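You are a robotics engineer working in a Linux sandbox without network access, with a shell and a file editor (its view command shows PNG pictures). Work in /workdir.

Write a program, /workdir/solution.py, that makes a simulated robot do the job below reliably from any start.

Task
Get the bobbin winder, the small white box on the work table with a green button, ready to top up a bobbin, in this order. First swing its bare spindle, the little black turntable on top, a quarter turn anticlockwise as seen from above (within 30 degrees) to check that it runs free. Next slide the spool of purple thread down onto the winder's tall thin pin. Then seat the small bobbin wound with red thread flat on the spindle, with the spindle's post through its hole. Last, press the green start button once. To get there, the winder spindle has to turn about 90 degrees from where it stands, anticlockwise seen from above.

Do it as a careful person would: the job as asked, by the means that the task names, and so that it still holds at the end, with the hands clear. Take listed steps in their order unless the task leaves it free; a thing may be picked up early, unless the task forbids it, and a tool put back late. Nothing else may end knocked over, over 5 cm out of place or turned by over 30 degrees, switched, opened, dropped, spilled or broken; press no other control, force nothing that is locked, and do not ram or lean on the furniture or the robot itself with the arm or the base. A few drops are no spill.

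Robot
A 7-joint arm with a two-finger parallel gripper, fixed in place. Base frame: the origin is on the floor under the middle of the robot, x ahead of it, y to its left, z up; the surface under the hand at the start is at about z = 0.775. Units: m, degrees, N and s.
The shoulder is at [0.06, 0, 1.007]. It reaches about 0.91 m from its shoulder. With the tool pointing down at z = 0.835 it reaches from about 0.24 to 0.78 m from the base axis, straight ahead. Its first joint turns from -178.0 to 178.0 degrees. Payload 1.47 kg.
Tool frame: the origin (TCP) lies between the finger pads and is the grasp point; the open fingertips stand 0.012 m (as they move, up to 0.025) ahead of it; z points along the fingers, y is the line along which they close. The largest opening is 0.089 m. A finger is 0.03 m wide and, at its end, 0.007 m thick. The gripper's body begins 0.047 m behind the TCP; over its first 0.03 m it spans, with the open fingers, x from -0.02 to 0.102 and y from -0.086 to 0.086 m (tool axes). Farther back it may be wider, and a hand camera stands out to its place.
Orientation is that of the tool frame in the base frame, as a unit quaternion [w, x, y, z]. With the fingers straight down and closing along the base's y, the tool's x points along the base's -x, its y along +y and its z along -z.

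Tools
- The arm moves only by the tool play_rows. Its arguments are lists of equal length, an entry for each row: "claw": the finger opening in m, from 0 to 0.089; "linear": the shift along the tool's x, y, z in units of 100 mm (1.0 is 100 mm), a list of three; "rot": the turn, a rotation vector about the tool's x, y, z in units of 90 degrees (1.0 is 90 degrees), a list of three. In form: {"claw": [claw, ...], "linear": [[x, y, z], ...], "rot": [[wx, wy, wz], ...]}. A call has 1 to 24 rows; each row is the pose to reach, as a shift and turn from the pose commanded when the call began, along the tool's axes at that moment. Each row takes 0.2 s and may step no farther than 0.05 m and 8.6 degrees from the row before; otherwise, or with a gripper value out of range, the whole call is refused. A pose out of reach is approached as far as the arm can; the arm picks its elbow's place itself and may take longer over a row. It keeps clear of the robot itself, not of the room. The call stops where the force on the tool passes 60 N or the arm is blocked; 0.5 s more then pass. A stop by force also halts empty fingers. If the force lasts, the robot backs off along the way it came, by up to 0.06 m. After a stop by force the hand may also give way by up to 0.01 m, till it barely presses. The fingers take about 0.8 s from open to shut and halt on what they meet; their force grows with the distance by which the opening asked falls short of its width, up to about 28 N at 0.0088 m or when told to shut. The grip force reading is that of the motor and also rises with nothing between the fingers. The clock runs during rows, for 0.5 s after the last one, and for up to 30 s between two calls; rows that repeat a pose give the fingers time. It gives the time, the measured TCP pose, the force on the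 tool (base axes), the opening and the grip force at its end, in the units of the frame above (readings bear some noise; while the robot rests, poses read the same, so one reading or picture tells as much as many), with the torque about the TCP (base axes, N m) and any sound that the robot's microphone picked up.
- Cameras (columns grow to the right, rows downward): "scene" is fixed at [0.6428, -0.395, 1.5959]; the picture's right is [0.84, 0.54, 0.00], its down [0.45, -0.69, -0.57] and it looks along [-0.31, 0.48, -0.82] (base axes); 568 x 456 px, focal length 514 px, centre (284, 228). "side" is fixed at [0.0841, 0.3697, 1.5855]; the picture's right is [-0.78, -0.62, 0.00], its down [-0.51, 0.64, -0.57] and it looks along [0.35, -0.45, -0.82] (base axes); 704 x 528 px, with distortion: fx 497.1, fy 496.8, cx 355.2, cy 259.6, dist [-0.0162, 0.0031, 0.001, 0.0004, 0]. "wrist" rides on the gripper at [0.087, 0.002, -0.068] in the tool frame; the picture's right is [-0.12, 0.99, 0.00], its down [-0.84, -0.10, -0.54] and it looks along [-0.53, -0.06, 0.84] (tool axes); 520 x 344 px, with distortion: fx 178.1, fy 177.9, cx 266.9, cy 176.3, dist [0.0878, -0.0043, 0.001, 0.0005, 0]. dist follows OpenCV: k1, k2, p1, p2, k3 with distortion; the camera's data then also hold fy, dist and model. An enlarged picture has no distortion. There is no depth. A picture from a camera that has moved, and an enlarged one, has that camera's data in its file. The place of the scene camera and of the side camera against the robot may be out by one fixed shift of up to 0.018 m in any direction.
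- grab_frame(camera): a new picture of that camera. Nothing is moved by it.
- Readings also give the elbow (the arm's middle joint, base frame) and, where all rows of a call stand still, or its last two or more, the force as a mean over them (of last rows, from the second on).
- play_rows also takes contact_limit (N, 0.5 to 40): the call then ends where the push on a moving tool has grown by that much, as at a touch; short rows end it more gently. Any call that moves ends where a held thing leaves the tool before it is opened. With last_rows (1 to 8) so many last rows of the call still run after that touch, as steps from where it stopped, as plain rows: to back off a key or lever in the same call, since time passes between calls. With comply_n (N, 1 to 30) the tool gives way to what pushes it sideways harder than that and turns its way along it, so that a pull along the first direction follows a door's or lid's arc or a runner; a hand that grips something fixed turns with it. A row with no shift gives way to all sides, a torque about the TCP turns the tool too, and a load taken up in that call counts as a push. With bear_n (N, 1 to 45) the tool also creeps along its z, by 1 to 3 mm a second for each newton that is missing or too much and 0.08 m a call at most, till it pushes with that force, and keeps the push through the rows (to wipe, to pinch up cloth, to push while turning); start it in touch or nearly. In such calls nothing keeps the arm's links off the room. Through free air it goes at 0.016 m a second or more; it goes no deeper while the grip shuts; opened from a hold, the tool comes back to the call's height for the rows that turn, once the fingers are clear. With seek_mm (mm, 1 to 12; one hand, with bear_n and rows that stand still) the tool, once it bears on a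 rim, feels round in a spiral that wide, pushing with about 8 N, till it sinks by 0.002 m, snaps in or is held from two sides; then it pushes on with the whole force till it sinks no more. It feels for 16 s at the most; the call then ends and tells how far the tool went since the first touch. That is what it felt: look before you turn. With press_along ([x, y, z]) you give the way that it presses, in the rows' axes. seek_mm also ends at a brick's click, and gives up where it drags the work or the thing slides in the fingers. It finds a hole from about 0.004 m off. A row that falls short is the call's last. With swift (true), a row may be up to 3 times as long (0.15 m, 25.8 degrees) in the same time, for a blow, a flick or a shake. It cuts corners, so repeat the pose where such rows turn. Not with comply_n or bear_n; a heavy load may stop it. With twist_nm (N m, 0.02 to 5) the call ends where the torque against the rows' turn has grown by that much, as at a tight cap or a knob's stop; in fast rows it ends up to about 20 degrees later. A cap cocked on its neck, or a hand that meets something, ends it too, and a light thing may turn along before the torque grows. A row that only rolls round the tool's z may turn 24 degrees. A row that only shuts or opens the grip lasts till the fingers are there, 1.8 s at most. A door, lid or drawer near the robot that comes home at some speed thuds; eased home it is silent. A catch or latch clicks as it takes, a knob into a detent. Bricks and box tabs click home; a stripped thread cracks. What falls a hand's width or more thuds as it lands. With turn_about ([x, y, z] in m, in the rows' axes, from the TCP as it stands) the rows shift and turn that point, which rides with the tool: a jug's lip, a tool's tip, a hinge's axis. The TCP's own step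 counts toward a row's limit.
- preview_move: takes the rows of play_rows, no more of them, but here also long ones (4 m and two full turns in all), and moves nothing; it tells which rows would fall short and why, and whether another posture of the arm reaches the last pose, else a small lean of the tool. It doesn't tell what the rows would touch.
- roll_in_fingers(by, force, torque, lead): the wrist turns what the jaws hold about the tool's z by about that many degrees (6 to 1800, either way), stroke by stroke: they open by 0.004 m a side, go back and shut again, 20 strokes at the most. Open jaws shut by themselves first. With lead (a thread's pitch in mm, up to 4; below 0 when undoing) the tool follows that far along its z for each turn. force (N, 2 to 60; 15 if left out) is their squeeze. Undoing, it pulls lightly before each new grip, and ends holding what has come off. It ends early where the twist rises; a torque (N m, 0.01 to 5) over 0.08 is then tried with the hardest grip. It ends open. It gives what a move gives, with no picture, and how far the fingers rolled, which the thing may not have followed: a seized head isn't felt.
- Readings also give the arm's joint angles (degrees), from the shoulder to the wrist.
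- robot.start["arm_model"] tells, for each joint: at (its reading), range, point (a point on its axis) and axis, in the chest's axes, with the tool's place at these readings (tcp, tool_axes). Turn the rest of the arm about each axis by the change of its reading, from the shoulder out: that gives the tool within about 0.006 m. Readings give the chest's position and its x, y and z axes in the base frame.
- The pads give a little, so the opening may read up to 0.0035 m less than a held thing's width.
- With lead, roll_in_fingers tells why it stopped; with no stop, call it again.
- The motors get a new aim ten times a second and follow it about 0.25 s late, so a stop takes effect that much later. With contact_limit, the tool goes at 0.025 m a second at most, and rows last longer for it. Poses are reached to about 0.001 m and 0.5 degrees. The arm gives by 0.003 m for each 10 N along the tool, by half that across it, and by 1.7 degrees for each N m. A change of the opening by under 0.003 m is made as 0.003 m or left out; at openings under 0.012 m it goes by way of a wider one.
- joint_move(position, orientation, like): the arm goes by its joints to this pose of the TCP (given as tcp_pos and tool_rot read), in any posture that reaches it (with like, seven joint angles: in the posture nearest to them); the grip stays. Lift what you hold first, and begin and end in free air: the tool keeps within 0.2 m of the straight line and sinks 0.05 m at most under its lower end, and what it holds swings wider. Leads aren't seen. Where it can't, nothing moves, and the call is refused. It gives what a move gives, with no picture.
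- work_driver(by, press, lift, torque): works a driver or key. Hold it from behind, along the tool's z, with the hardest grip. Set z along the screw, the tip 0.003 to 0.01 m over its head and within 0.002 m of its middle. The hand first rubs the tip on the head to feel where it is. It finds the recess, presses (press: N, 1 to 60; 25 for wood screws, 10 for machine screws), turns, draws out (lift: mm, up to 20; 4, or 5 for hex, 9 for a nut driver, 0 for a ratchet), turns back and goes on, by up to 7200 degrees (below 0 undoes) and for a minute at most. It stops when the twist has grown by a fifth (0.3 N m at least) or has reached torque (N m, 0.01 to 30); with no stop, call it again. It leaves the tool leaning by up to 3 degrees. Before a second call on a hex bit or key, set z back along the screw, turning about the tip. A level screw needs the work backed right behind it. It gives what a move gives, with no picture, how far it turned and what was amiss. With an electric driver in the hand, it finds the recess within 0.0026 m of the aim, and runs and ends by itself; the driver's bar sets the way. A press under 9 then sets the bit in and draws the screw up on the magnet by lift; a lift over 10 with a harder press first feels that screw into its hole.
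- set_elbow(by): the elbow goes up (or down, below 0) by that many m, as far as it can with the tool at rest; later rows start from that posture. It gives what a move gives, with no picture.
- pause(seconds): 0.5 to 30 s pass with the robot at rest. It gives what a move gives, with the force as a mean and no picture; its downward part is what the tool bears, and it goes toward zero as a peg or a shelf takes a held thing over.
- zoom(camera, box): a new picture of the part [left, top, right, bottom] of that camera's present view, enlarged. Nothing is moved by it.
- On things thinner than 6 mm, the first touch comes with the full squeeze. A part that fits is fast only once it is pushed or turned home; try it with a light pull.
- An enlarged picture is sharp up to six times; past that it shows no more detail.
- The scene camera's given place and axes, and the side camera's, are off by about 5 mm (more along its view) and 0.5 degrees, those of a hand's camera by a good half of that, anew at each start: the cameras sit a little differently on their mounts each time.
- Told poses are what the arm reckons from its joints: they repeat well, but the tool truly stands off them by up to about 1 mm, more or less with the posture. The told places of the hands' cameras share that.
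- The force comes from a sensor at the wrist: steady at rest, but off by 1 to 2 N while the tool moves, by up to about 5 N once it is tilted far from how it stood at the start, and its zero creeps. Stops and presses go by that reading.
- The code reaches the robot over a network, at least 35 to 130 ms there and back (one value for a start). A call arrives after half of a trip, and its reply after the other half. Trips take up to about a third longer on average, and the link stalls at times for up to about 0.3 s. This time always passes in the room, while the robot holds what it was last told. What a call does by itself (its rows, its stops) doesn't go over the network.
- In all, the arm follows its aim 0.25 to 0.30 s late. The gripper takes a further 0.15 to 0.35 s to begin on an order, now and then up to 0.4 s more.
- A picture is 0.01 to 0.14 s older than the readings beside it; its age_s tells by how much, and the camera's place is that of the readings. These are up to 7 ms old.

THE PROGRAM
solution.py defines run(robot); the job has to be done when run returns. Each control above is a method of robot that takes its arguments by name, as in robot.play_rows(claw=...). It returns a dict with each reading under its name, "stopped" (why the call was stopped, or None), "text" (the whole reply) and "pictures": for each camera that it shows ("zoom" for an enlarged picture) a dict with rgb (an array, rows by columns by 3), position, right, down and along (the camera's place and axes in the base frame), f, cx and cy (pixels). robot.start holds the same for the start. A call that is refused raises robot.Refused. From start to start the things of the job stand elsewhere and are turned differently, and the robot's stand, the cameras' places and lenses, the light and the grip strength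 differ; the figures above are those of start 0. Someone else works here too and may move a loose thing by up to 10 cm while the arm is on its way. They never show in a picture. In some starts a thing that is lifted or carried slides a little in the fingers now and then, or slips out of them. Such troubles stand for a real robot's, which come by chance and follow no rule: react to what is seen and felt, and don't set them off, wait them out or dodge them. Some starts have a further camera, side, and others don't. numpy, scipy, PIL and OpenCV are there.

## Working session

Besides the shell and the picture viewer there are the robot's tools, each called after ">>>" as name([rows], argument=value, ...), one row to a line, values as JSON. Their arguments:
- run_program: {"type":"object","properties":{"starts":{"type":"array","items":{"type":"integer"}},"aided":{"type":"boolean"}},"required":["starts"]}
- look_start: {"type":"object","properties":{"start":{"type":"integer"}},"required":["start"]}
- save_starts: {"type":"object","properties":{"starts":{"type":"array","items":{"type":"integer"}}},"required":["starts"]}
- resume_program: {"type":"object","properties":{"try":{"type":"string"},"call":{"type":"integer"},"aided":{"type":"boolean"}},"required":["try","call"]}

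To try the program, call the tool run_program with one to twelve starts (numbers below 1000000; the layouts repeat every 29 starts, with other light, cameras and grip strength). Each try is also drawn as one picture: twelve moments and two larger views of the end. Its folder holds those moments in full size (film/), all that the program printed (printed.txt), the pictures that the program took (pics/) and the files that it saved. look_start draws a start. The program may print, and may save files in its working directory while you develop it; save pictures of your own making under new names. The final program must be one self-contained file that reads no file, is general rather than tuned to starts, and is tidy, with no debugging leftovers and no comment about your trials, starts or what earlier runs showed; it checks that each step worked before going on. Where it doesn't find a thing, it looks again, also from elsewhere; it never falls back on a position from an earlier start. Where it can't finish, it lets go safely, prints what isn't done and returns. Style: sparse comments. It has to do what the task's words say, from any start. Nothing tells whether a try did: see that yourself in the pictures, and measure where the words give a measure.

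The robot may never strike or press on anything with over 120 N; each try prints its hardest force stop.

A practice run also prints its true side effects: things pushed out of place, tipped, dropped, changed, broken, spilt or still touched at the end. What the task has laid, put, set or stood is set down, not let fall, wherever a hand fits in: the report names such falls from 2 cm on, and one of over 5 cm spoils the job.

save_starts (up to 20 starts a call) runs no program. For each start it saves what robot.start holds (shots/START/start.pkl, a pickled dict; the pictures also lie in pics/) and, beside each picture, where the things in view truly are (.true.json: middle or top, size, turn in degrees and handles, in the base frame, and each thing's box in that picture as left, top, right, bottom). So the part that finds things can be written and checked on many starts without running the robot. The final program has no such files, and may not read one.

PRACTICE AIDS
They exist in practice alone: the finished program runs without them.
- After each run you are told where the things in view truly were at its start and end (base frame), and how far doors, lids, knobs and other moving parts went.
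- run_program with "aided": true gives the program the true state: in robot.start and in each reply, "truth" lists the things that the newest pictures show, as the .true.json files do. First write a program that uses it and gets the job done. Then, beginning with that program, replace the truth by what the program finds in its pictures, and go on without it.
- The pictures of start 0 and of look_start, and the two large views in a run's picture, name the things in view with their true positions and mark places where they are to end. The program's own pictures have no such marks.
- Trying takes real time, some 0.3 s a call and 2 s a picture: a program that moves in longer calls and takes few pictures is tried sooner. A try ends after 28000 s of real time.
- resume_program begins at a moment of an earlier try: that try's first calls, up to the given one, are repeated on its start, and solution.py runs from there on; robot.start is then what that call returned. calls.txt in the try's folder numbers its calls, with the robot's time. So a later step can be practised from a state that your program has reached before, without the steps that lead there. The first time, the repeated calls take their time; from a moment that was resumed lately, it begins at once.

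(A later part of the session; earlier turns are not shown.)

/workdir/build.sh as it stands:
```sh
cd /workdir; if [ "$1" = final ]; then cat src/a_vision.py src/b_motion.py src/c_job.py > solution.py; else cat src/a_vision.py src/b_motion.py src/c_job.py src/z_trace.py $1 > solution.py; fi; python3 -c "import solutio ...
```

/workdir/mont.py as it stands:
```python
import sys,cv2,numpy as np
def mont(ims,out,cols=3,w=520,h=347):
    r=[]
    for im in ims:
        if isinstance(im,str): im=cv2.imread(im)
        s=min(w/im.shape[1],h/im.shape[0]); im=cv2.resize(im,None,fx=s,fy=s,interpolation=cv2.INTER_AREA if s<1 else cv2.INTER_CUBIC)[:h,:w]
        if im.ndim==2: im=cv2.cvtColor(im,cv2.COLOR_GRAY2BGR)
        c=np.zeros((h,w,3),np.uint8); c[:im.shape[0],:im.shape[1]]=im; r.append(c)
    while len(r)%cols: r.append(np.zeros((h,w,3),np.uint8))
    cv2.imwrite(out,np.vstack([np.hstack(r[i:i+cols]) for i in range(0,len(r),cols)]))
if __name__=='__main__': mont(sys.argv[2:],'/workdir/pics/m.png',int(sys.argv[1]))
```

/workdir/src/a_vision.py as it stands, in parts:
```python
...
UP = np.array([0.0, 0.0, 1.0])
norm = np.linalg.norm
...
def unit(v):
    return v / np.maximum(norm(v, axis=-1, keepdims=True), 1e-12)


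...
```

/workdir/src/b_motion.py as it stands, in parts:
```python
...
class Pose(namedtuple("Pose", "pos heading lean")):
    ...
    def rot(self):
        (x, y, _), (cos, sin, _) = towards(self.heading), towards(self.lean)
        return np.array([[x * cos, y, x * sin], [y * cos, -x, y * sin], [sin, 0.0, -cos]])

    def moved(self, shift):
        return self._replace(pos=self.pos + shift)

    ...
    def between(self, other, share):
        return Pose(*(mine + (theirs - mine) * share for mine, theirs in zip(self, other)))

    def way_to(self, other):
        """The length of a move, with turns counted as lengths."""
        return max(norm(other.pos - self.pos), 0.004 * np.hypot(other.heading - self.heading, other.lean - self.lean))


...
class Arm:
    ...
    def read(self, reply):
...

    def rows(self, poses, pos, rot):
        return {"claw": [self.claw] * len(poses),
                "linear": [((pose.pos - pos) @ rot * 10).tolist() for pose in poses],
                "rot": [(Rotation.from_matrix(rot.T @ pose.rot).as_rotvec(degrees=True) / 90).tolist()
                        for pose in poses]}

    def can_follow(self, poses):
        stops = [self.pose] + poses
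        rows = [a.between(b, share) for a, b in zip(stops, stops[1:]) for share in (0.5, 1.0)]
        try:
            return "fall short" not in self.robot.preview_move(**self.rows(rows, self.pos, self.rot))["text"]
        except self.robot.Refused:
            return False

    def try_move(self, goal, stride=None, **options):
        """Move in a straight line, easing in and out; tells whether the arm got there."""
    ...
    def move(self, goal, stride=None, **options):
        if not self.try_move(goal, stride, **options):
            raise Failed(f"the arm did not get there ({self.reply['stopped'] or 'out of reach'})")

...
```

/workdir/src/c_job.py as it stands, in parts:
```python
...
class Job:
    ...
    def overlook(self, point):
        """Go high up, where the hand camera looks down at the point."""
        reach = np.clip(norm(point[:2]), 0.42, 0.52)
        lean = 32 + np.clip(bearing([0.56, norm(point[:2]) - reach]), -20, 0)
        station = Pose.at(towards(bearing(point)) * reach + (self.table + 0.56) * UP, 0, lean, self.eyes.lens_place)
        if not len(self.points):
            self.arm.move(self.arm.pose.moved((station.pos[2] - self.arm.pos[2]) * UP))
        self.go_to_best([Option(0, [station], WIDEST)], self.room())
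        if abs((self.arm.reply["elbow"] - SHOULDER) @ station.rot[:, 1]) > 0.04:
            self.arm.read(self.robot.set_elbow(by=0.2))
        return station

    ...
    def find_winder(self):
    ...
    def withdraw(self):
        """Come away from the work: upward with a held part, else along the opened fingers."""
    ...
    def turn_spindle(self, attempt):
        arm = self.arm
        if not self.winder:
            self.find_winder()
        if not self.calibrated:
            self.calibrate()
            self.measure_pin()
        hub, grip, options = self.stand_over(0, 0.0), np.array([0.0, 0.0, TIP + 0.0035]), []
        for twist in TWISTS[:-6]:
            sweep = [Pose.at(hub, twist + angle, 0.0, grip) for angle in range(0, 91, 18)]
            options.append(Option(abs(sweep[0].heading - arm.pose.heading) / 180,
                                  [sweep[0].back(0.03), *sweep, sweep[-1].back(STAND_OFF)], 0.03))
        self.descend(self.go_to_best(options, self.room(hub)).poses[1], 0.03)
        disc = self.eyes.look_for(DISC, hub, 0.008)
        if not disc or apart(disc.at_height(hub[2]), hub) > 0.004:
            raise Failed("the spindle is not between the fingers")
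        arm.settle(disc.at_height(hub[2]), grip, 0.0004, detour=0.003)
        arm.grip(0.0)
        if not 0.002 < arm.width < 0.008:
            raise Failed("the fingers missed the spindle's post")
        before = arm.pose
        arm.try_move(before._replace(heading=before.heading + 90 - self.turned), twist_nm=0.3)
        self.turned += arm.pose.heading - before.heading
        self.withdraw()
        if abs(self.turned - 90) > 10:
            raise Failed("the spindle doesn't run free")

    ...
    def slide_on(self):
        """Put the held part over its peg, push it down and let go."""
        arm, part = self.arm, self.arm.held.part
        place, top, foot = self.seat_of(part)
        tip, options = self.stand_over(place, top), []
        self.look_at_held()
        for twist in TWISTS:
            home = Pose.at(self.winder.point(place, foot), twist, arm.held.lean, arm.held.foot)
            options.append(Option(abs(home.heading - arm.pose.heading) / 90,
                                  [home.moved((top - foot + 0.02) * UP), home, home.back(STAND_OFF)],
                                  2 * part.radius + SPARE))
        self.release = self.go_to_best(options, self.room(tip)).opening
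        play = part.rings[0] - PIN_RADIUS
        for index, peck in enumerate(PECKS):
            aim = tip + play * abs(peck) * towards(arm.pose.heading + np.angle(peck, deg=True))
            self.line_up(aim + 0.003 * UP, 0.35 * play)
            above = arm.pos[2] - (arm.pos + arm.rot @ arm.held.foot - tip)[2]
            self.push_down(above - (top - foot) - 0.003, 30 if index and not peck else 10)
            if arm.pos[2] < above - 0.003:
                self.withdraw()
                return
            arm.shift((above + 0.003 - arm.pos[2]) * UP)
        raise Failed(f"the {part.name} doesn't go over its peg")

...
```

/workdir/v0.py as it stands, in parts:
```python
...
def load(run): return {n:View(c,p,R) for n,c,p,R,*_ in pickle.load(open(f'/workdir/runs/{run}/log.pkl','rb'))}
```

>>> run_program(starts=[1], aided=true)

```text
start 1: the program ran to its end; ended at 98 s after 75 calls; force stops 0; side effects: none; picture: runs/008_start1/film.png
truly, at the start (base frame, m): winder spindle middle [0.631, -0.153, 0.789], turned to -0.0 degrees (shut 0.0, open 360.0); thread spool middle [0.388, -0.201, 0.768], turned 74.0 degrees; winder spool pin top [0.621, -0.247, 0.786], turned 174.0 degrees; wound bobbin middle [0.515, 0.028, 0.747], turned -162.0 degrees; winder bobbin seat top [0.631, -0.153, 0.788], turned 174.0 degrees; winder start button middle [0.599, -0.194, 0.789], slid to -0.0 (shut 0.0, open 0.003); snap press lever middle [0.624, 0.062, 0.97], turned to -0.0 degrees (shut 0.0, open 50.0); press ram middle [0.642, 0.042, 0.863], slid to -0.0 (shut 0.0, open 0.024); thread spool middle [0.58, 0.165, 0.768], turned -157.0 degrees; thread spool middle [0.544, -0.078, 0.768], turned 32.0 degrees; thread spool middle [0.636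, 0.174, 0.768], turned 165.0 degrees; snap stud middle [0.536, 0.269, 0.748], turned 155.0 degrees; snap stud middle [0.568, 0.254, 0.748], turned 155.0 degrees; stud dish middle [0.559, 0.278, 0.747], turned 155.0 degrees; thread spool middle [0.689, 0.153, 0.768], turned -2.0 degrees; snap stud middle [0.551, 0.301, 0.748], turned 155.0 degrees
truly, at the end (base frame, m): winder spindle middle [0.631, -0.153, 0.789], turned to 90.6 degrees (shut 0.0, open 360.0); thread spool middle [0.388, -0.201, 0.768], turned 74.0 degrees; winder spool pin top [0.621, -0.247, 0.786], turned 174.0 degrees; wound bobbin middle [0.515, 0.028, 0.747], turned -162.0 degrees; winder bobbin seat top [0.631, -0.153, 0.788], turned 174.0 degrees; winder start button middle [0.6, -0.194, 0.789], slid to -0.0 (shut 0.0, open 0.003); snap press lever middle [0.624, 0.062, 0.97], turned to -0.0 degrees (shut 0.0, open 50.0); press ram middle [0.642, 0.042, 0.863], slid to -0.0 (shut 0.0, open 0.024); bobbin winder middle [0.626, -0.197, 0.786], turned 174.0 degrees; thread spool middle [0.544, -0.078, 0.768], turned 32.0 degrees; bobbin winder cord middle [0.621, -0.375, 0.783]; bobbin winder plug middle [0.494, -0.394, 0.806], turned 84.0 degrees
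truly, parts that move: winder spindle turns from 0 (shut) to 360 (open) degrees: -0 at the start, -0 to 90.6 on the way, 90.6 at the end; winder start button slides from 0 (shut) to 3 (open) mm: -0 at the start, -0 to -0 on the way, -0 at the end; snap press lever turns from 0 (shut) to 50 (open) degrees: -0 at the start, -0 to -0 on the way, -0 at the end; press ram slides from 0 (shut) to 24 (open) mm: -0 at the start, -0 to -0 on the way, -0 at the end
 65 -44] t55.7 
  46   - locate_pin [#12, #13] [ 619.1 -250.3  785. ] = [ 619.8 -250.   785. ]  
  46  > stand_over 0 0
  49   - go_to_best list84 = Opt(0.08 Pose([ 630.5 -156.1  872.3] h-135 l0.0) w40) clear 5.08 j[ 30  45 -60  92  42  68  95] t63.5 
  50    - locate #14 green [ 614.4 -176.8  790.3] 0.05 = Fix(green [ 598.8 -197.2  791.3] tilt 0.0 #14)  
  50    - locate #14 dark [ 598.9 -197.1  790.3] 0.05248 [[   0.    0. 1000.]] = Fix(dark [ 630.8 -155.5  787. ] tilt 0.0 #14 err[-0.2 -2.5 -1. ])  
  50   - see_winder #14 [ 614.4 -176.8  790.3] 0.05 = True [630.71, -155.57, 787.31] 0.9963 -6.45 pin 0.0007-0.0946j 
  50  < stand_over  = [ 630.7 -155.6  787.3]  
  52   . 0.0 [ 630.9 -155.8  872.4] [-0.1 -0.1  0.2] 0.03 
  53  - go_to_best list15 = Opt(0.00 Pose([ 630.7 -155.6  846.3] h-135 l0.0) w30) clear 2.24 j[ 29  48 -60  93  44  66  94] t66.8 
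  55  - locate #15 dark [ 630.7 -155.6  787.3] 0.008 = Fix(dark [ 630.5 -155.7  787. ] tilt 0.0 #15 err[-0.5 -2.7 -1. ])  
  55  - settle [ 630.3 -155.9  787.3] [ 0.  0. 29.] 0.0004 = None [-0.16, 0.32, -0.19] 
  56  . 0.0 [ 630.5 -156.   816.6] [-0.3  0.3  0.2] 0.0048 
  58  . 0.0 [ 630.9 -155.7  816.4] [-0.  -0.1  0.2] 0.03 
  59 > put_on purple 0
  59  > find purple [ 441.5 -108.9  551.1] 94.68
  61   - locate #17 purple [ 392.9 -210.1  767. ] 0.02 = Fix(purple [ 387.9 -199.7  766.4] tilt 0.4 #17 err[-0.1  1.3 -1.6])  
  61   > survey [ 388. -200.  767.]
slide the spool onto the pin: the arm did not get there (out of reach)
  62 > recover 
  63 > put_on purple 1
  63  > find purple [ 629.1 -157.3 1156.6] 194.7
  65   - locate #19 purple [ 392.8 -210.2  767. ] 0.02 = Fix(purple [ 387.8 -199.5  766. ] tilt 0.4 #19 err[-0.2  1.5 -2. ])  
  65   > survey [ 388. -200.  767.]
slide the spool onto the pin: the arm did not get there (out of reach)
  66 > recover 
  67 > put_on purple 2
  67  > find purple [ 629.1 -157.3 1157.4] 294.7
  69   - locate #21 purple [ 392.8 -210.2  767. ] 0.02 = Fix(purple [ 387.7 -199.2  765.6] tilt 0.4 #21 err[-0.3  1.8 -2.4])  
  69   > survey [ 388. -200.  767.]
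slide the spool onto the pin: the arm did not get there (out of reach)
  70 > recover 
  71 > put_on purple 3
  71  > find purple [ 628.9 -157.3 1158.1] 394.7
  73   - locate #23 purple [ 392.8 -210.3  767. ] 0.02 = Fix(purple [ 387.8 -199.3  765.7] tilt 0.4 #23 err[-0.2  1.7 -2.3])  
  73   > survey [ 388. -200.  767.]
slide the spool onto the pin: the arm did not get there (out of reach)
  74 > recover 
  75 END pictures 23
```

```bash
cd /workdir && cut -c1-200 runs/008_start1/printed.txt | head -50
```

```text
   0 > turn_spindle 0
   0  > find_winder 
   2    - locate #2 green [ 597.2 -216.5  822.3] 0.02 = Fix(green [ 600.7 -191.1  784.8] tilt 0.0 #2)  
   2    - locate #2 dark [ 596.8 -215.2  822.3] 0.05248 [[   0.    0. 1000.]] = Fix(dark [ 632.4 -151.3  785.5] tilt 0.0 #2 err[ 1.4  1.7 -2.5])  
   2   - see_winder #2 [ 597.2 -216.5  822.3] 0.02 = True [632.43, -151.24, 785.55] 1.0110 -6.33 pin -0.0000-0.0950j 
   2   > survey [ 600.3 -193.4  788.5]
   4     ! would fall short: row 2 (row 2: the arm would meet the robot's body; short by 0.05 m and 123.0 degrees; another posture of the arm reaches the last po
turn the spindle: there is no room for the hand
   4 > recover 
   5 > turn_spindle 1
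   5  > calibrate 
   5   > stand_over 0 0
   6     ! would fall short: row 2, 3, 4 (row 2: joint 7 at its end (1 is at the shoulder); short by 0.039 m and 38.0 degrees; another posture of the arm reaches
   7     ! would fall short: row 2, 3, 4 (row 2: joint 7 at its end (1 is at the shoulder); short by 0.026 m and 24.0 degrees; another posture of the arm reaches
   8     ! would fall short: row 2, 3, 4 (row 2: joint 7 at its end (1 is at the shoulder); short by 0.052 m and 51.0 degrees; another posture of the arm reaches
   9     ! would fall short: row 2, 3, 4 (row 2: joint 7 at its end (1 is at the shoulder); short by 0.011 m and 10.0 degrees; another posture of the arm reaches
  10     ! would fall short: row 2, 3, 4 (row 2: joint 7 at its end (1 is at the shoulder); short by 0.064 m and 65.0 degrees; another posture of the arm reaches
  12     . 0.0 [ 423.8   65.8 1194.1] [-0.   0.1  0.1] 0.04 
  15    - go_to_best list84 = Opt(0.42 Pose([ 632.4 -151.2  870.5] h-165 l0.0) w40) clear 5.98 j[ 32  49 -65  91  47  71 122] t24.7 
  16     - locate #3 green [ 616.4 -172.3  788.5] 0.05 = Fix(green [ 595.5 -194.9  790.2] tilt 0.0 #3)  
  16     - locate #3 dark [ 596.1 -195.2  788.5] 0.05248 [[   0.    0. 1000.]] = Fix(dark [ 627.7 -153.3  787.3] tilt 0.0 #3 err[-3.3 -0.3 -0.7])  
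  16    - see_winder #3 [ 616.4 -172.3  788.5] 0.05 = True [627.74, -153.3, 787.26] 1.0024 -6.79 pin -0.0000-0.0950j 
  16   < stand_over  = [ 627.7 -153.3  787.3]  
  18   - go_to_best list84 = Opt(0.06 Pose([ 627.7 -153.3  847.3] h-150 l0.0) w40) clear 4.24 j[ 31  49 -62  94  46  66 108] t26.5 
  19   - locate #4 dark [ 627.7 -153.3  787.3] 0.012 = Fix(dark [ 627.3 -154.   787.3] tilt 0.0 #4 err[-3.7 -1.  -0.7])  
  21   - go_to_best list84 = Opt(0.00 Pose([ 634.3 -128.8  841.6] h-105 l25.0) w40) clear 6.00 j[ 42  55 -62  92  25  61  83] t30.2 
  22   - locate #5 dark [ 627.7 -153.3  787.3] 0.012 = Fix(dark [ 627.2 -156.6  788.4] tilt 0.0 #5 err[-3.8 -3.6  0.4])  
  24   - go_to_best list84 = Opt(0.06 Pose([ 627.7 -153.3  847.3] h-60 l0.0) w40) clear 3.58 j[ 21  39 -46  96  31  59  26] t33.7 
  25   - locate #6 dark [ 627.7 -153.3  787.3] 0.012 = Fix(dark [ 628.5 -158.8  786.8] tilt 0.0 #6 err[-2.5 -5.8 -1.2])  
  27   - go_to_best list84 = Opt(0.00 Pose([ 627.7 -153.3  937.3] h-15 l0.0) w40) clear 9.80 j[ 16  30 -40  89  20  69 -12] t36.8 
  28   - locate #7 dark [ 627.7 -153.3  787.3] 0.012 = Fix(dark [ 631.8 -159.6  786.9] tilt 0.0 #7 err[ 0.8 -6.6 -1.1])  
  30   - go_to_best list84 = Opt(0.06 Pose([ 627.7 -153.3  847.3] h30 l0.0) w40) clear 4.60 j[ 10  33 -30  96  20  55 -57] t39.9 
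  31   - locate #8 dark [ 627.7 -153.3  787.3] 0.012 = Fix(dark [ 633.7 -157.3  787.1] tilt 0.0 #8 err[ 2.7 -4.3 -0.9])  
  33   - go_to_best list84 = Opt(0.00 Pose([ 621.1 -177.8  841.6] h75 l25.0) w40) clear 2.28 j[ -15   35  -14   92   36   65 -121] t43.3 
  34   - locate #9 dark [ 627.7 -153.3  787.3] 0.012 = Fix(dark [ 634.  -154.4  787.3] tilt 0.0 #9 err[ 3.  -1.4 -0.7])  
  36   - go_to_best list84 = Opt(0.06 Pose([ 627.7 -153.3  847.3] h120 l0.0) w40) clear 4.55 j[  -3   30  -14   96    9   54 -140] t46.8 
  37   - locate #10 dark [ 627.7 -153.3  787.3] 0.012 = Fix(dark [ 632.5 -151.9  786.7] tilt 0.0 #10 err[ 1.5  1.1 -1.3])  
  37   - solve_mount list7 list7 = [[-1.9 -2.5  0.2  5.  -2.1  0.3], [ 630.6 -155.5  787.3]]  
  37  > measure_pin 
  37   > stand_over -0.0000-0.0950j 0.0432
  39    - go_to_best list84 = Opt(0.02 Pose([ 616.5 -247.9  915.5] h96 l0.0) w40) clear 7.86 j[  -8   31  -22   85   12   66 -128] t49.4 
  40     - locate #11 green [ 611.6 -174.1  790.3] 0.05 = Fix(green [ 597.9 -198.8  783.1] tilt 0.0 #11)  
  40     - locate #11 dark [ 598.3 -197.5  790.3] 0.05248 [[   0.    0. 1000.]] = Fix(dark [ 630.6 -156.   786.5] tilt 0.0 #11 err[-0.4 -3.  -1.5])  
  40    - see_winder #11 [ 611.6 -174.1  790.3] 0.05 = True [630.51, -156.08, 787.31] 0.9992 -6.91 pin -0.0000-0.0950j 
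  40   < stand_over  = [ 619.1 -250.3  830.5]  
  42   - go_to_best list84 = Opt(0.02 Pose([ 619.1 -250.3  885.5] h81 l0.0) w40) clear 3.63 j[  -6   34  -23   87   14   62 -113] t51.4 
  45   - go_to_best list84 = Opt(0.08 Pose([ 619.1 -250.3  885.5] h6 l0.0) w40) clear 3.63 j[  3  37 -36  86  23  65 -44] t55.7 
  46   - locate_pin [#12, #13] [ 619.1 -250.3  785. ] = [ 619.8 -250.   785. ]  
  46  > stand_over 0 0
  49   - go_to_best list84 = Opt(0.08 Pose([ 630.5 -156.1  872.3] h-135 l0.0) w40) clear 5.08 j[ 30  45 -60  92  42  68  95] t63.5 
```

```bash
cd /workdir && python3 - <<'E'
s=open('src/b_motion.py').read()
a=s.index('    def rows(self'); b=s.index('    def can_follow')
s=s[:a]+'''    def rows(self, poses, pos, rot):
        turns = [np.zeros(3)]
        for pose in poses:
            turn = Rotation.from_matrix(rot.T @ pose.rot).as_rotvec(degrees=True) / 90
            turns.append(min(turn, turn - 4 * unit(turn), key=lambda same: norm(same - turns[-1])))
        return {"claw": [self.claw] * len(poses), "linear": [((pose.pos - pos) @ rot * 10).tolist() for pose in poses],
                "rot": [turn.tolist() for turn in turns[1:]]}

'''+s[b:]
s=s.replace('''        rows = [a.between(b, share) for a, b in zip(stops, stops[1:]) for share in (0.5, 1.0)]
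''','''        rows = [a.between(b, share) for a, b in zip(stops, stops[1:])
                for share in np.linspace(0, 1, 2 + int(a.way_to(b) / 0.3))[1:]]
''')
open('src/b_motion.py','w').write(s)
s=open('src/c_job.py').read()
s=s.replace('''        if not len(self.points):
            self.arm.move(self.arm.pose.moved((station.pos[2] - self.arm.pos[2]) * UP))
''','')
s=s.replace('''        if not self.winder:
            self.find_winder()
        if not self.calibrated:
''','''        if not len(self.points):
            arm.try_move(arm.pose.moved((self.table + 0.42 - arm.pos[2]) * UP))
        if not self.calibrated:
            self.find_winder()
''')
open('src/c_job.py','w').write(s)
E
bash build.sh
```

```text
1253 solution.py
```

>>> run_program(starts=[1], aided=true)

```text
start 1: the program ran to its end; ended at 203 s after 138 calls; force stops 0; side effects: spool purple is still touched; picture: runs/009_start1/film.png
truly, at the start (base frame, m): winder spindle middle [0.631, -0.153, 0.789], turned to -0.0 degrees (shut 0.0, open 360.0); thread spool middle [0.388, -0.201, 0.768], turned 74.0 degrees; winder spool pin top [0.621, -0.247, 0.786], turned 174.0 degrees; wound bobbin middle [0.515, 0.028, 0.747], turned -162.0 degrees; winder bobbin seat top [0.631, -0.153, 0.788], turned 174.0 degrees; winder start button middle [0.599, -0.194, 0.789], slid to -0.0 (shut 0.0, open 0.003); snap press lever middle [0.624, 0.062, 0.97], turned to -0.0 degrees (shut 0.0, open 50.0); press ram middle [0.642, 0.042, 0.863], slid to -0.0 (shut 0.0, open 0.024); thread spool middle [0.58, 0.165, 0.768], turned -157.0 degrees; thread spool middle [0.544, -0.078, 0.768], turned 32.0 degrees; thread spool middle [0.636, 0.174, 0.768], turned 165.0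 degrees; snap stud middle [0.536, 0.269, 0.748], turned 155.0 degrees; snap stud middle [0.568, 0.254, 0.748], turned 155.0 degrees; stud dish middle [0.559, 0.278, 0.747], turned 155.0 degrees; thread spool middle [0.689, 0.153, 0.768], turned -2.0 degrees; snap stud middle [0.551, 0.301, 0.748], turned 155.0 degrees
truly, at the end (base frame, m): winder spindle middle [0.631, -0.153, 0.789], turned to 89.8 degrees (shut 0.0, open 360.0); thread spool middle [0.621, -0.246, 0.843], turned 81.0 degrees; winder spool pin top [0.621, -0.247, 0.786], turned 174.0 degrees; wound bobbin middle [0.515, 0.028, 0.747], turned -162.0 degrees; winder bobbin seat top [0.631, -0.153, 0.788], turned 174.0 degrees; winder start button middle [0.599, -0.194, 0.789], slid to -0.0 (shut 0.0, open 0.003); bobbin winder middle [0.626, -0.197, 0.786], turned 174.0 degrees; bobbin winder cord middle [0.621, -0.375, 0.783]; bobbin winder plug middle [0.494, -0.394, 0.806], turned 84.0 degrees; thread spool middle [0.544, -0.078, 0.768], turned 32.0 degrees; bead dish middle [0.634, -0.504, 0.787], turned -155.0 degrees; press ram middle [0.642, 0.042, 0.863], slid to -0.0 (shut 0.0, open 0.024); snap press lever middle [0.624, 0.062, 0.97], turned to -0.0 degrees (shut 0.0, open 50.0); lid middle [0.288, -0.399, 0.857], turned -179.0 degrees; bead jar middle [0.288, -0.399, 0.815], turned -179.0 degrees; cream hoop middle [0.383, -0.543, 0.777], turned -114.0 degrees
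truly, parts that move: winder spindle turns from 0 (shut) to 360 (open) degrees: -0 at the start, -0 to 89.8 on the way, 89.8 at the end; winder start button slides from 0 (shut) to 3 (open) mm: -0 at the start, -0 to -0 on the way, -0 at the end; snap press lever turns from 0 (shut) to 50 (open) degrees: -0 at the start, -0 to -0 on the way, -0 at the end; press ram slides from 0 (shut) to 24 (open) mm: -0 at the start, -0 to -0 on the way, -0 at the end
]  
 110    - locate #43 purple [ 620.8 -250.9  902.4] 0.008 = Fix(purple [ 620.9 -251.4  902.5] tilt 0.3 #43 err[-0.1 -3.4 -0.5])  
 110    - in_hand Fix(purple [ 620.9 -251.4  902.5] tilt 0.3 #43 err[-0.1 -3.4 -0.5]) = Held([-0.94, 0.0, 12.59] 0.3) y 0.01 
 110   - look_at_held  = False Held([-0.68, 0.0, 12.63] 0.3) 
 112   - go_to_best list21 = Opt(0.00 Pose([ 619.7 -249.7  890.1] h96 l0.3) w44) clear 2.86 j[   9   40  -45   85   30   68 -138] t170.3 
 112   > line_up [ 619.8 -250.3  833.5] 0.000567
 114    - settle [ 619.8 -250.3  833.5] [-0.8  0.  39.6] 0.000567 = None [-0.13, 0.02, 0.43] 
 115     - locate #44 purple [ 619.8 -250.3  860.1] 0.008 = Fix(purple [ 619.7 -250.4  860.3] tilt 0.7 #44 err[-1.3 -3.4 -0.7])  
 115     - in_hand Fix(purple [ 619.7 -250.4  860.3] tilt 0.7 #44 err[-1.3 -3.4 -0.7]) = Held([-0.74, -0.0, 12.39] 0.4) y -0.16 
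 115    - look_at_held  = False Held([-0.71, 0.0, 12.51] 0.3) 
 115   > push_down 0.8215 10
 116    . 0.0 [ 619.7 -249.6  872.7] [-0.3 -0.1  0.1] 0.0304 
 117    . -2.2 [ 619.4 -249.5  870.8] [-0.2 -0.2  0.1] 0.0304 
 118    . -2.2 [ 619.2 -249.5  868.7] [-0.3 -0.2  0.1] 0.0304 
 119    . -2.2 [ 619.4 -249.4  866.1] [-0.2 -0.1  0.1] 0.0304 
 120    . -2.2 [ 619.5 -249.4  864.2] [-0.3 -0.2  0.1] 0.0304 
 121    . -2.5 [ 619.5 -249.2  861.7] [-0.2 -0.1  0.1] 0.0304 
 122    . -5.0 [ 619.4 -248.8  856.7] [-0.3 -0.2  0.1] 0.0304 
 123    . -6.6 [ 619.6 -249.2  850.1] [-0.2 -0.2  0. ] 0.0304 
 124    . -6.6 [ 619.8 -249.3  843. ] [-0.3 -0.1  0. ] 0.0304 
 125    . -6.6 [ 619.2 -249.5  836.5] [-0.1 -0.1  0.1] 0.0304 
 126    . -6.6 [ 619.6 -249.5  830.4] [-0.2 -0.1  0.1] 0.0304 
 127    . -2.9 [ 619.3 -249.2  827.2] [-0.2 -0.1  0.1] 0.0304 
 128    . -2.2 [ 619.8 -249.3  825.6] [0.  0.  1.2] 0.0304 
 129    . -2.2 [ 619.8 -249.3  825.6] [-1.4  0.9  5.2] 0.0304 
 130    . -2.2 [ 620.1 -249.4  825.6] [-2.7  1.8  8.6] 0.0304 
 131    . -2.2 [ 620.2 -249.5  825.6] [-3.2  1.5 11.4] 0.0304 
 132    . 2.8 [ 620.2 -249.5  825.6] [-1.2  0.6  7.3] 0.0304 
 133    . 1.8 [ 620.2 -249.6  825.6] [-0.5  0.2  5.5] 0.0304 
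 134    . 1.4 [ 619.8 -249.2  825.6] [ 0.3 -0.9  2.9] 0.0304 
 135    . 1.2 [ 619.7 -249.1  825.6] [-0.  -0.3  1.2] 0.0304 
 135   < push_down  = False  
 136  > gap_under purple
 137   - locate #45 purple [ 619.8 -250.3  812. ] 0.015 = Fix(purple [ 624.4 -307.8  789.2] tilt 89.9 #45 err[  3.4 -61.8 -54.8])  
slide the spool onto the pin: the purple spool doesn't sit on its seat
 137 > recover 
 138 END pictures 45
```

```bash
cd /workdir && python3 - <<'E'
s=open('src/c_job.py').read()
s=s.replace('''            if arm.pos[2] < above - 0.003:
                self.withdraw()''','''            if arm.pos[2] < above - 0.003:
                arm.held = None
                self.withdraw()''')
open('src/c_job.py','w').write(s)
E
cat > show.py <<'E'
import sys,pickle,glob,cv2
from mont import mont
run=glob.glob(f'/workdir/runs/{sys.argv[1]}*')[0] if '_' not in sys.argv[1] else f'/workdir/runs/{sys.argv[1]}'
D=pickle.load(open(run+'/drawn.pkl','rb')); ns=[]
for a in sys.argv[2:]:
    ns+=list(range(int(a.split('-')[0]),int(a.split('-')[-1])+1))
ims=[]
for n in ns or list(D):
    if n in D:
        im=cv2.imdecode(D[n],1); cv2.putText(im,str(n),(5,30),0,1,(0,0,255),2); ims.append(im)
c=2 if len(ims)<5 else 3 if len(ims)<10 else 4 if len(ims)<21 else 6
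mont(ims,'/workdir/pics/m.png',c,1560//c,1032//c)
E
bash build.sh; cut -c1-180 runs/009_start1/printed.txt | grep -v "locate \|see_winder" | sed -n 1,62p; python3 show.py 009 38-45
```

```text
1254 solution.py
   0 > turn_spindle 0
   1  > find_winder 
   3   > survey [ 600.3 -193.4  788.4]
   6    - go_to_best [Opt(0.00 Pose([ 459.9 -141.5 1193.8] h-20 l32.0) w89)] = Opt(0.00 Pose([ 459.9 -141.5 1193.8] h-20 l32.0) w89) clear 22.81 j[ 12 -35 -21 121 -21  62  16] t12.
  22   < survey  = #4  (20s)
  22  > calibrate 
  22   > stand_over 0 0
  24     . 0.0 [ 437.1 -202.2 1193.6] [-0.2  0.   0.2] 0.04 
  25    - go_to_best list84 = Opt(0.08 Pose([ 631.8 -159.6  873. ] h-121 l0.0) w40) clear 4.64 j[ -9  29  -8  94   5  58 102] t49.1 
  26   < stand_over  = [ 627.  -154.9  786.5]  
  28   - go_to_best list84 = Opt(0.81 Pose([ 627.  -154.9  896.5] h-150 l0.0) w40) clear 4.73 j[ -5  27 -13  94   7  60 130] t51.6 
  31   - go_to_best list84 = Opt(0.33 Pose([ 645.  -137.1  840.9] h-135 l25.0) w40) clear 1.50 j[  4  48 -15  70  -9  79 130] t54.1 
  34   - go_to_best list84 = Opt(0.81 Pose([ 627.  -154.9  896.5] h-60 l0.0) w40) clear 4.73 j[-17  26   2  94  -1  60  45] t58.7 
  37   - go_to_best list84 = Opt(0.00 Pose([ 627.  -154.9  936.5] h-15 l0.0) w40) clear 5.44 j[-22  24   8  90  -4  66   2] t61.9 
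  40   - go_to_best list84 = Opt(0.81 Pose([ 627.  -154.9  896.5] h30 l0.0) w40) clear 4.73 j[-27  27  14  94  -7  60 -40] t65.2 
  43   - go_to_best list84 = Opt(0.00 Pose([ 620.3 -179.4  840.9] h75 l25.0) w40) clear 1.77 j[ -50   38   31   93    7   58 -104] t68.7 
  46   - go_to_best list84 = Opt(0.81 Pose([ 627.  -154.9  896.5] h120 l0.0) w40) clear 4.73 j[ -41   30   32   93  -17   62 -124] t72.2 
  47   - solve_mount list7 list7 = [[-1.7 -2.7 -1.6  3.6  0.9  0.2], [ 630.7 -155.   787.3]]  
  47  > measure_pin 
  47   > stand_over -0.0000-0.0950j 0.0432
  49    - go_to_best list84 = Opt(0.02 Pose([ 616.2 -249.5  914.7] h96 l0.0) w40) clear 7.82 j[ -43   32   25   85  -14   66 -112] t74.6 
  50   < stand_over  = [ 619.3 -249.6  830.5]  
  52   - go_to_best list84 = Opt(0.02 Pose([ 619.3 -249.6  885.5] h81 l0.0) w40) clear 3.09 j[-41  34  22  87 -13  62 -97] t76.5 
  55   - go_to_best list84 = Opt(0.08 Pose([ 619.3 -249.6  885.5] h6 l0.0) w40) clear 3.09 j[-30  32   8  87  -5  61 -27] t80.8 
  56   - locate_pin [#22, #23] [ 619.3 -249.6  785. ] = [ 620.  -249.4  785. ]  
  56  > stand_over 0 0
  59   - go_to_best list84 = Opt(0.08 Pose([ 630.8 -154.6  872.3] h-135 l0.0) w40) clear 4.46 j[ -4  29 -13  94   8  58 115] t88.6 
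  60  < stand_over  = [ 630.9 -155.   787.3]  
  62   . 0.0 [ 630.1 -155.   872.1] [-0.2 -0.   0.2] 0.03 
  63  - go_to_best list15 = Opt(0.00 Pose([ 630.9 -155.   846.3] h-135 l0.0) w30) clear 2.10 j[ -4  31 -13  96   8  54 115] t91.9 
  67  - settle [ 630.6 -154.5  787.3] [ 0.  0. 29.] 0.0004 = None [0.01, 0.33, -0.2] 
  68  . 0.0 [ 630.6 -154.6  816.5] [-0.3 -0.1  0.2] 0.0048 
  70  . 0.0 [ 630.4 -154.4  816.4] [-0.4 -0.   0.2] 0.03 
  71 > put_on purple 0
  71  > find purple [ 441.6 -108.5  551.1] 94.66
  73   > survey [ 388. -200.  767.]
  76     . 0.0 [ 357.3 -176.6 1196.4] [-0.5 -0.2  0.2] 0.0888 
  76    - go_to_best [Opt(0.00 Pose([ 357.1 -175.6 1195.7] h-31 l32.0) w89)] = Opt(0.00 Pose([ 357.1 -175.6 1195.7] h-31 l32.0) w89) clear 21.38 j[-20 -47  -5 130  -8  66   7] t115
  91   < survey  = #29  (20s)
  91   > inspect purple [ 388. -200.  767.] 94.66
  93     . 0.0 [ 323.3 -231.2 1195.7] [-0.4 -0.1  0.1] 0.04 
  95    - go_to_best list84 = Opt(2.07 Pose([ 388. -200.  877.] h89 l0.0) w40) clear 5.89 j[  24  -15  -55  142  -17   48 -107] t150.9 
  97   < inspect  = Fix(purple [ 387.4 -202.2  767.2] tilt 0.2 #39 err[-0.6 -1.2 -0.8])  
  97  < find  = Fix(purple [ 387.4 -202.2  767.2] tilt 0.2 #39 err[-0.6 -1.2 -0.8])  (20s)
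  97  > pick_up Fix(purple [ 387.4 -202.2  767.2] tilt 0.2 #39 err[-0.6 -1.2 -0.8]) list3150
 100    . 0.0 [ 387.1 -202.1  845.8] [-0.3 -0.2  0.3] 0.0439 
 100   - go_to_best list3150 = Opt(-1.39 Pose([ 387.4 -202.2  845.7] h88 l0.0) w44) clear 3.74 j[  27   -9  -59  144  -12   42 -111] t154.7 
 102   - settle [ 387.5 -202.3  780.9] [ 0.  0. 65.] 0.0006 = None [-0.07, -0.04, -0.22] 
 105   . 0.0 [ 387.5 -202.3  780.7] [-0.2 -0.1  0.5] 0.0304 
 105   - in_hand Fix(purple [ 387.2 -202.7  768. ] tilt 0.4 #41 err[-1.8 -1.7  0. ]) = Held([-0.43, -0.0, 12.67] 0.3) y -0.30 
 106  > slide_on 
 106   > stand_over 0.0007-0.0947j 0.0432
 108    - go_to_best list84 = Opt(0.01 Pose([ 620.8 -249.7  915.5] h96 l0.0) w40) clear 7.11 j[   8   39  -45   82   28   71 -136] t168.4 
 109   < stand_over  = [ 619.8 -250.3  830.5]  
 110    - in_hand Fix(purple [ 620.9 -251.4  902.5] tilt 0.3 #43 err[-0.1 -3.4 -0.5]) = Held([-0.94, 0.0, 12.59] 0.3) y 0.01 
 110   - look_at_held  = False Held([-0.68, 0.0, 12.63] 0.3) 
 112   - go_to_best list21 = Opt(0.00 Pose([ 619.7 -249.7  890.1] h96 l0.3) w44) clear 2.86 j[   9   40  -45   85   30   68 -138] t170.3 
 112   > line_up [ 619.8 -250.3  833.5] 0.000567
 114    - settle [ 619.8 -250.3  833.5] [-0.8  0.  39.6] 0.000567 = None [-0.13, 0.02, 0.43] 
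 115     - in_hand Fix(purple [ 619.7 -250.4  860.3] tilt 0.7 #44 err[-1.3 -3.4 -0.7]) = Held([-0.74, -0.0, 12.39] 0.4) y -0.16 
 115    - look_at_held  = False Held([-0.71, 0.0, 12.51] 0.3) 
 115   > push_down 0.8215 10
```

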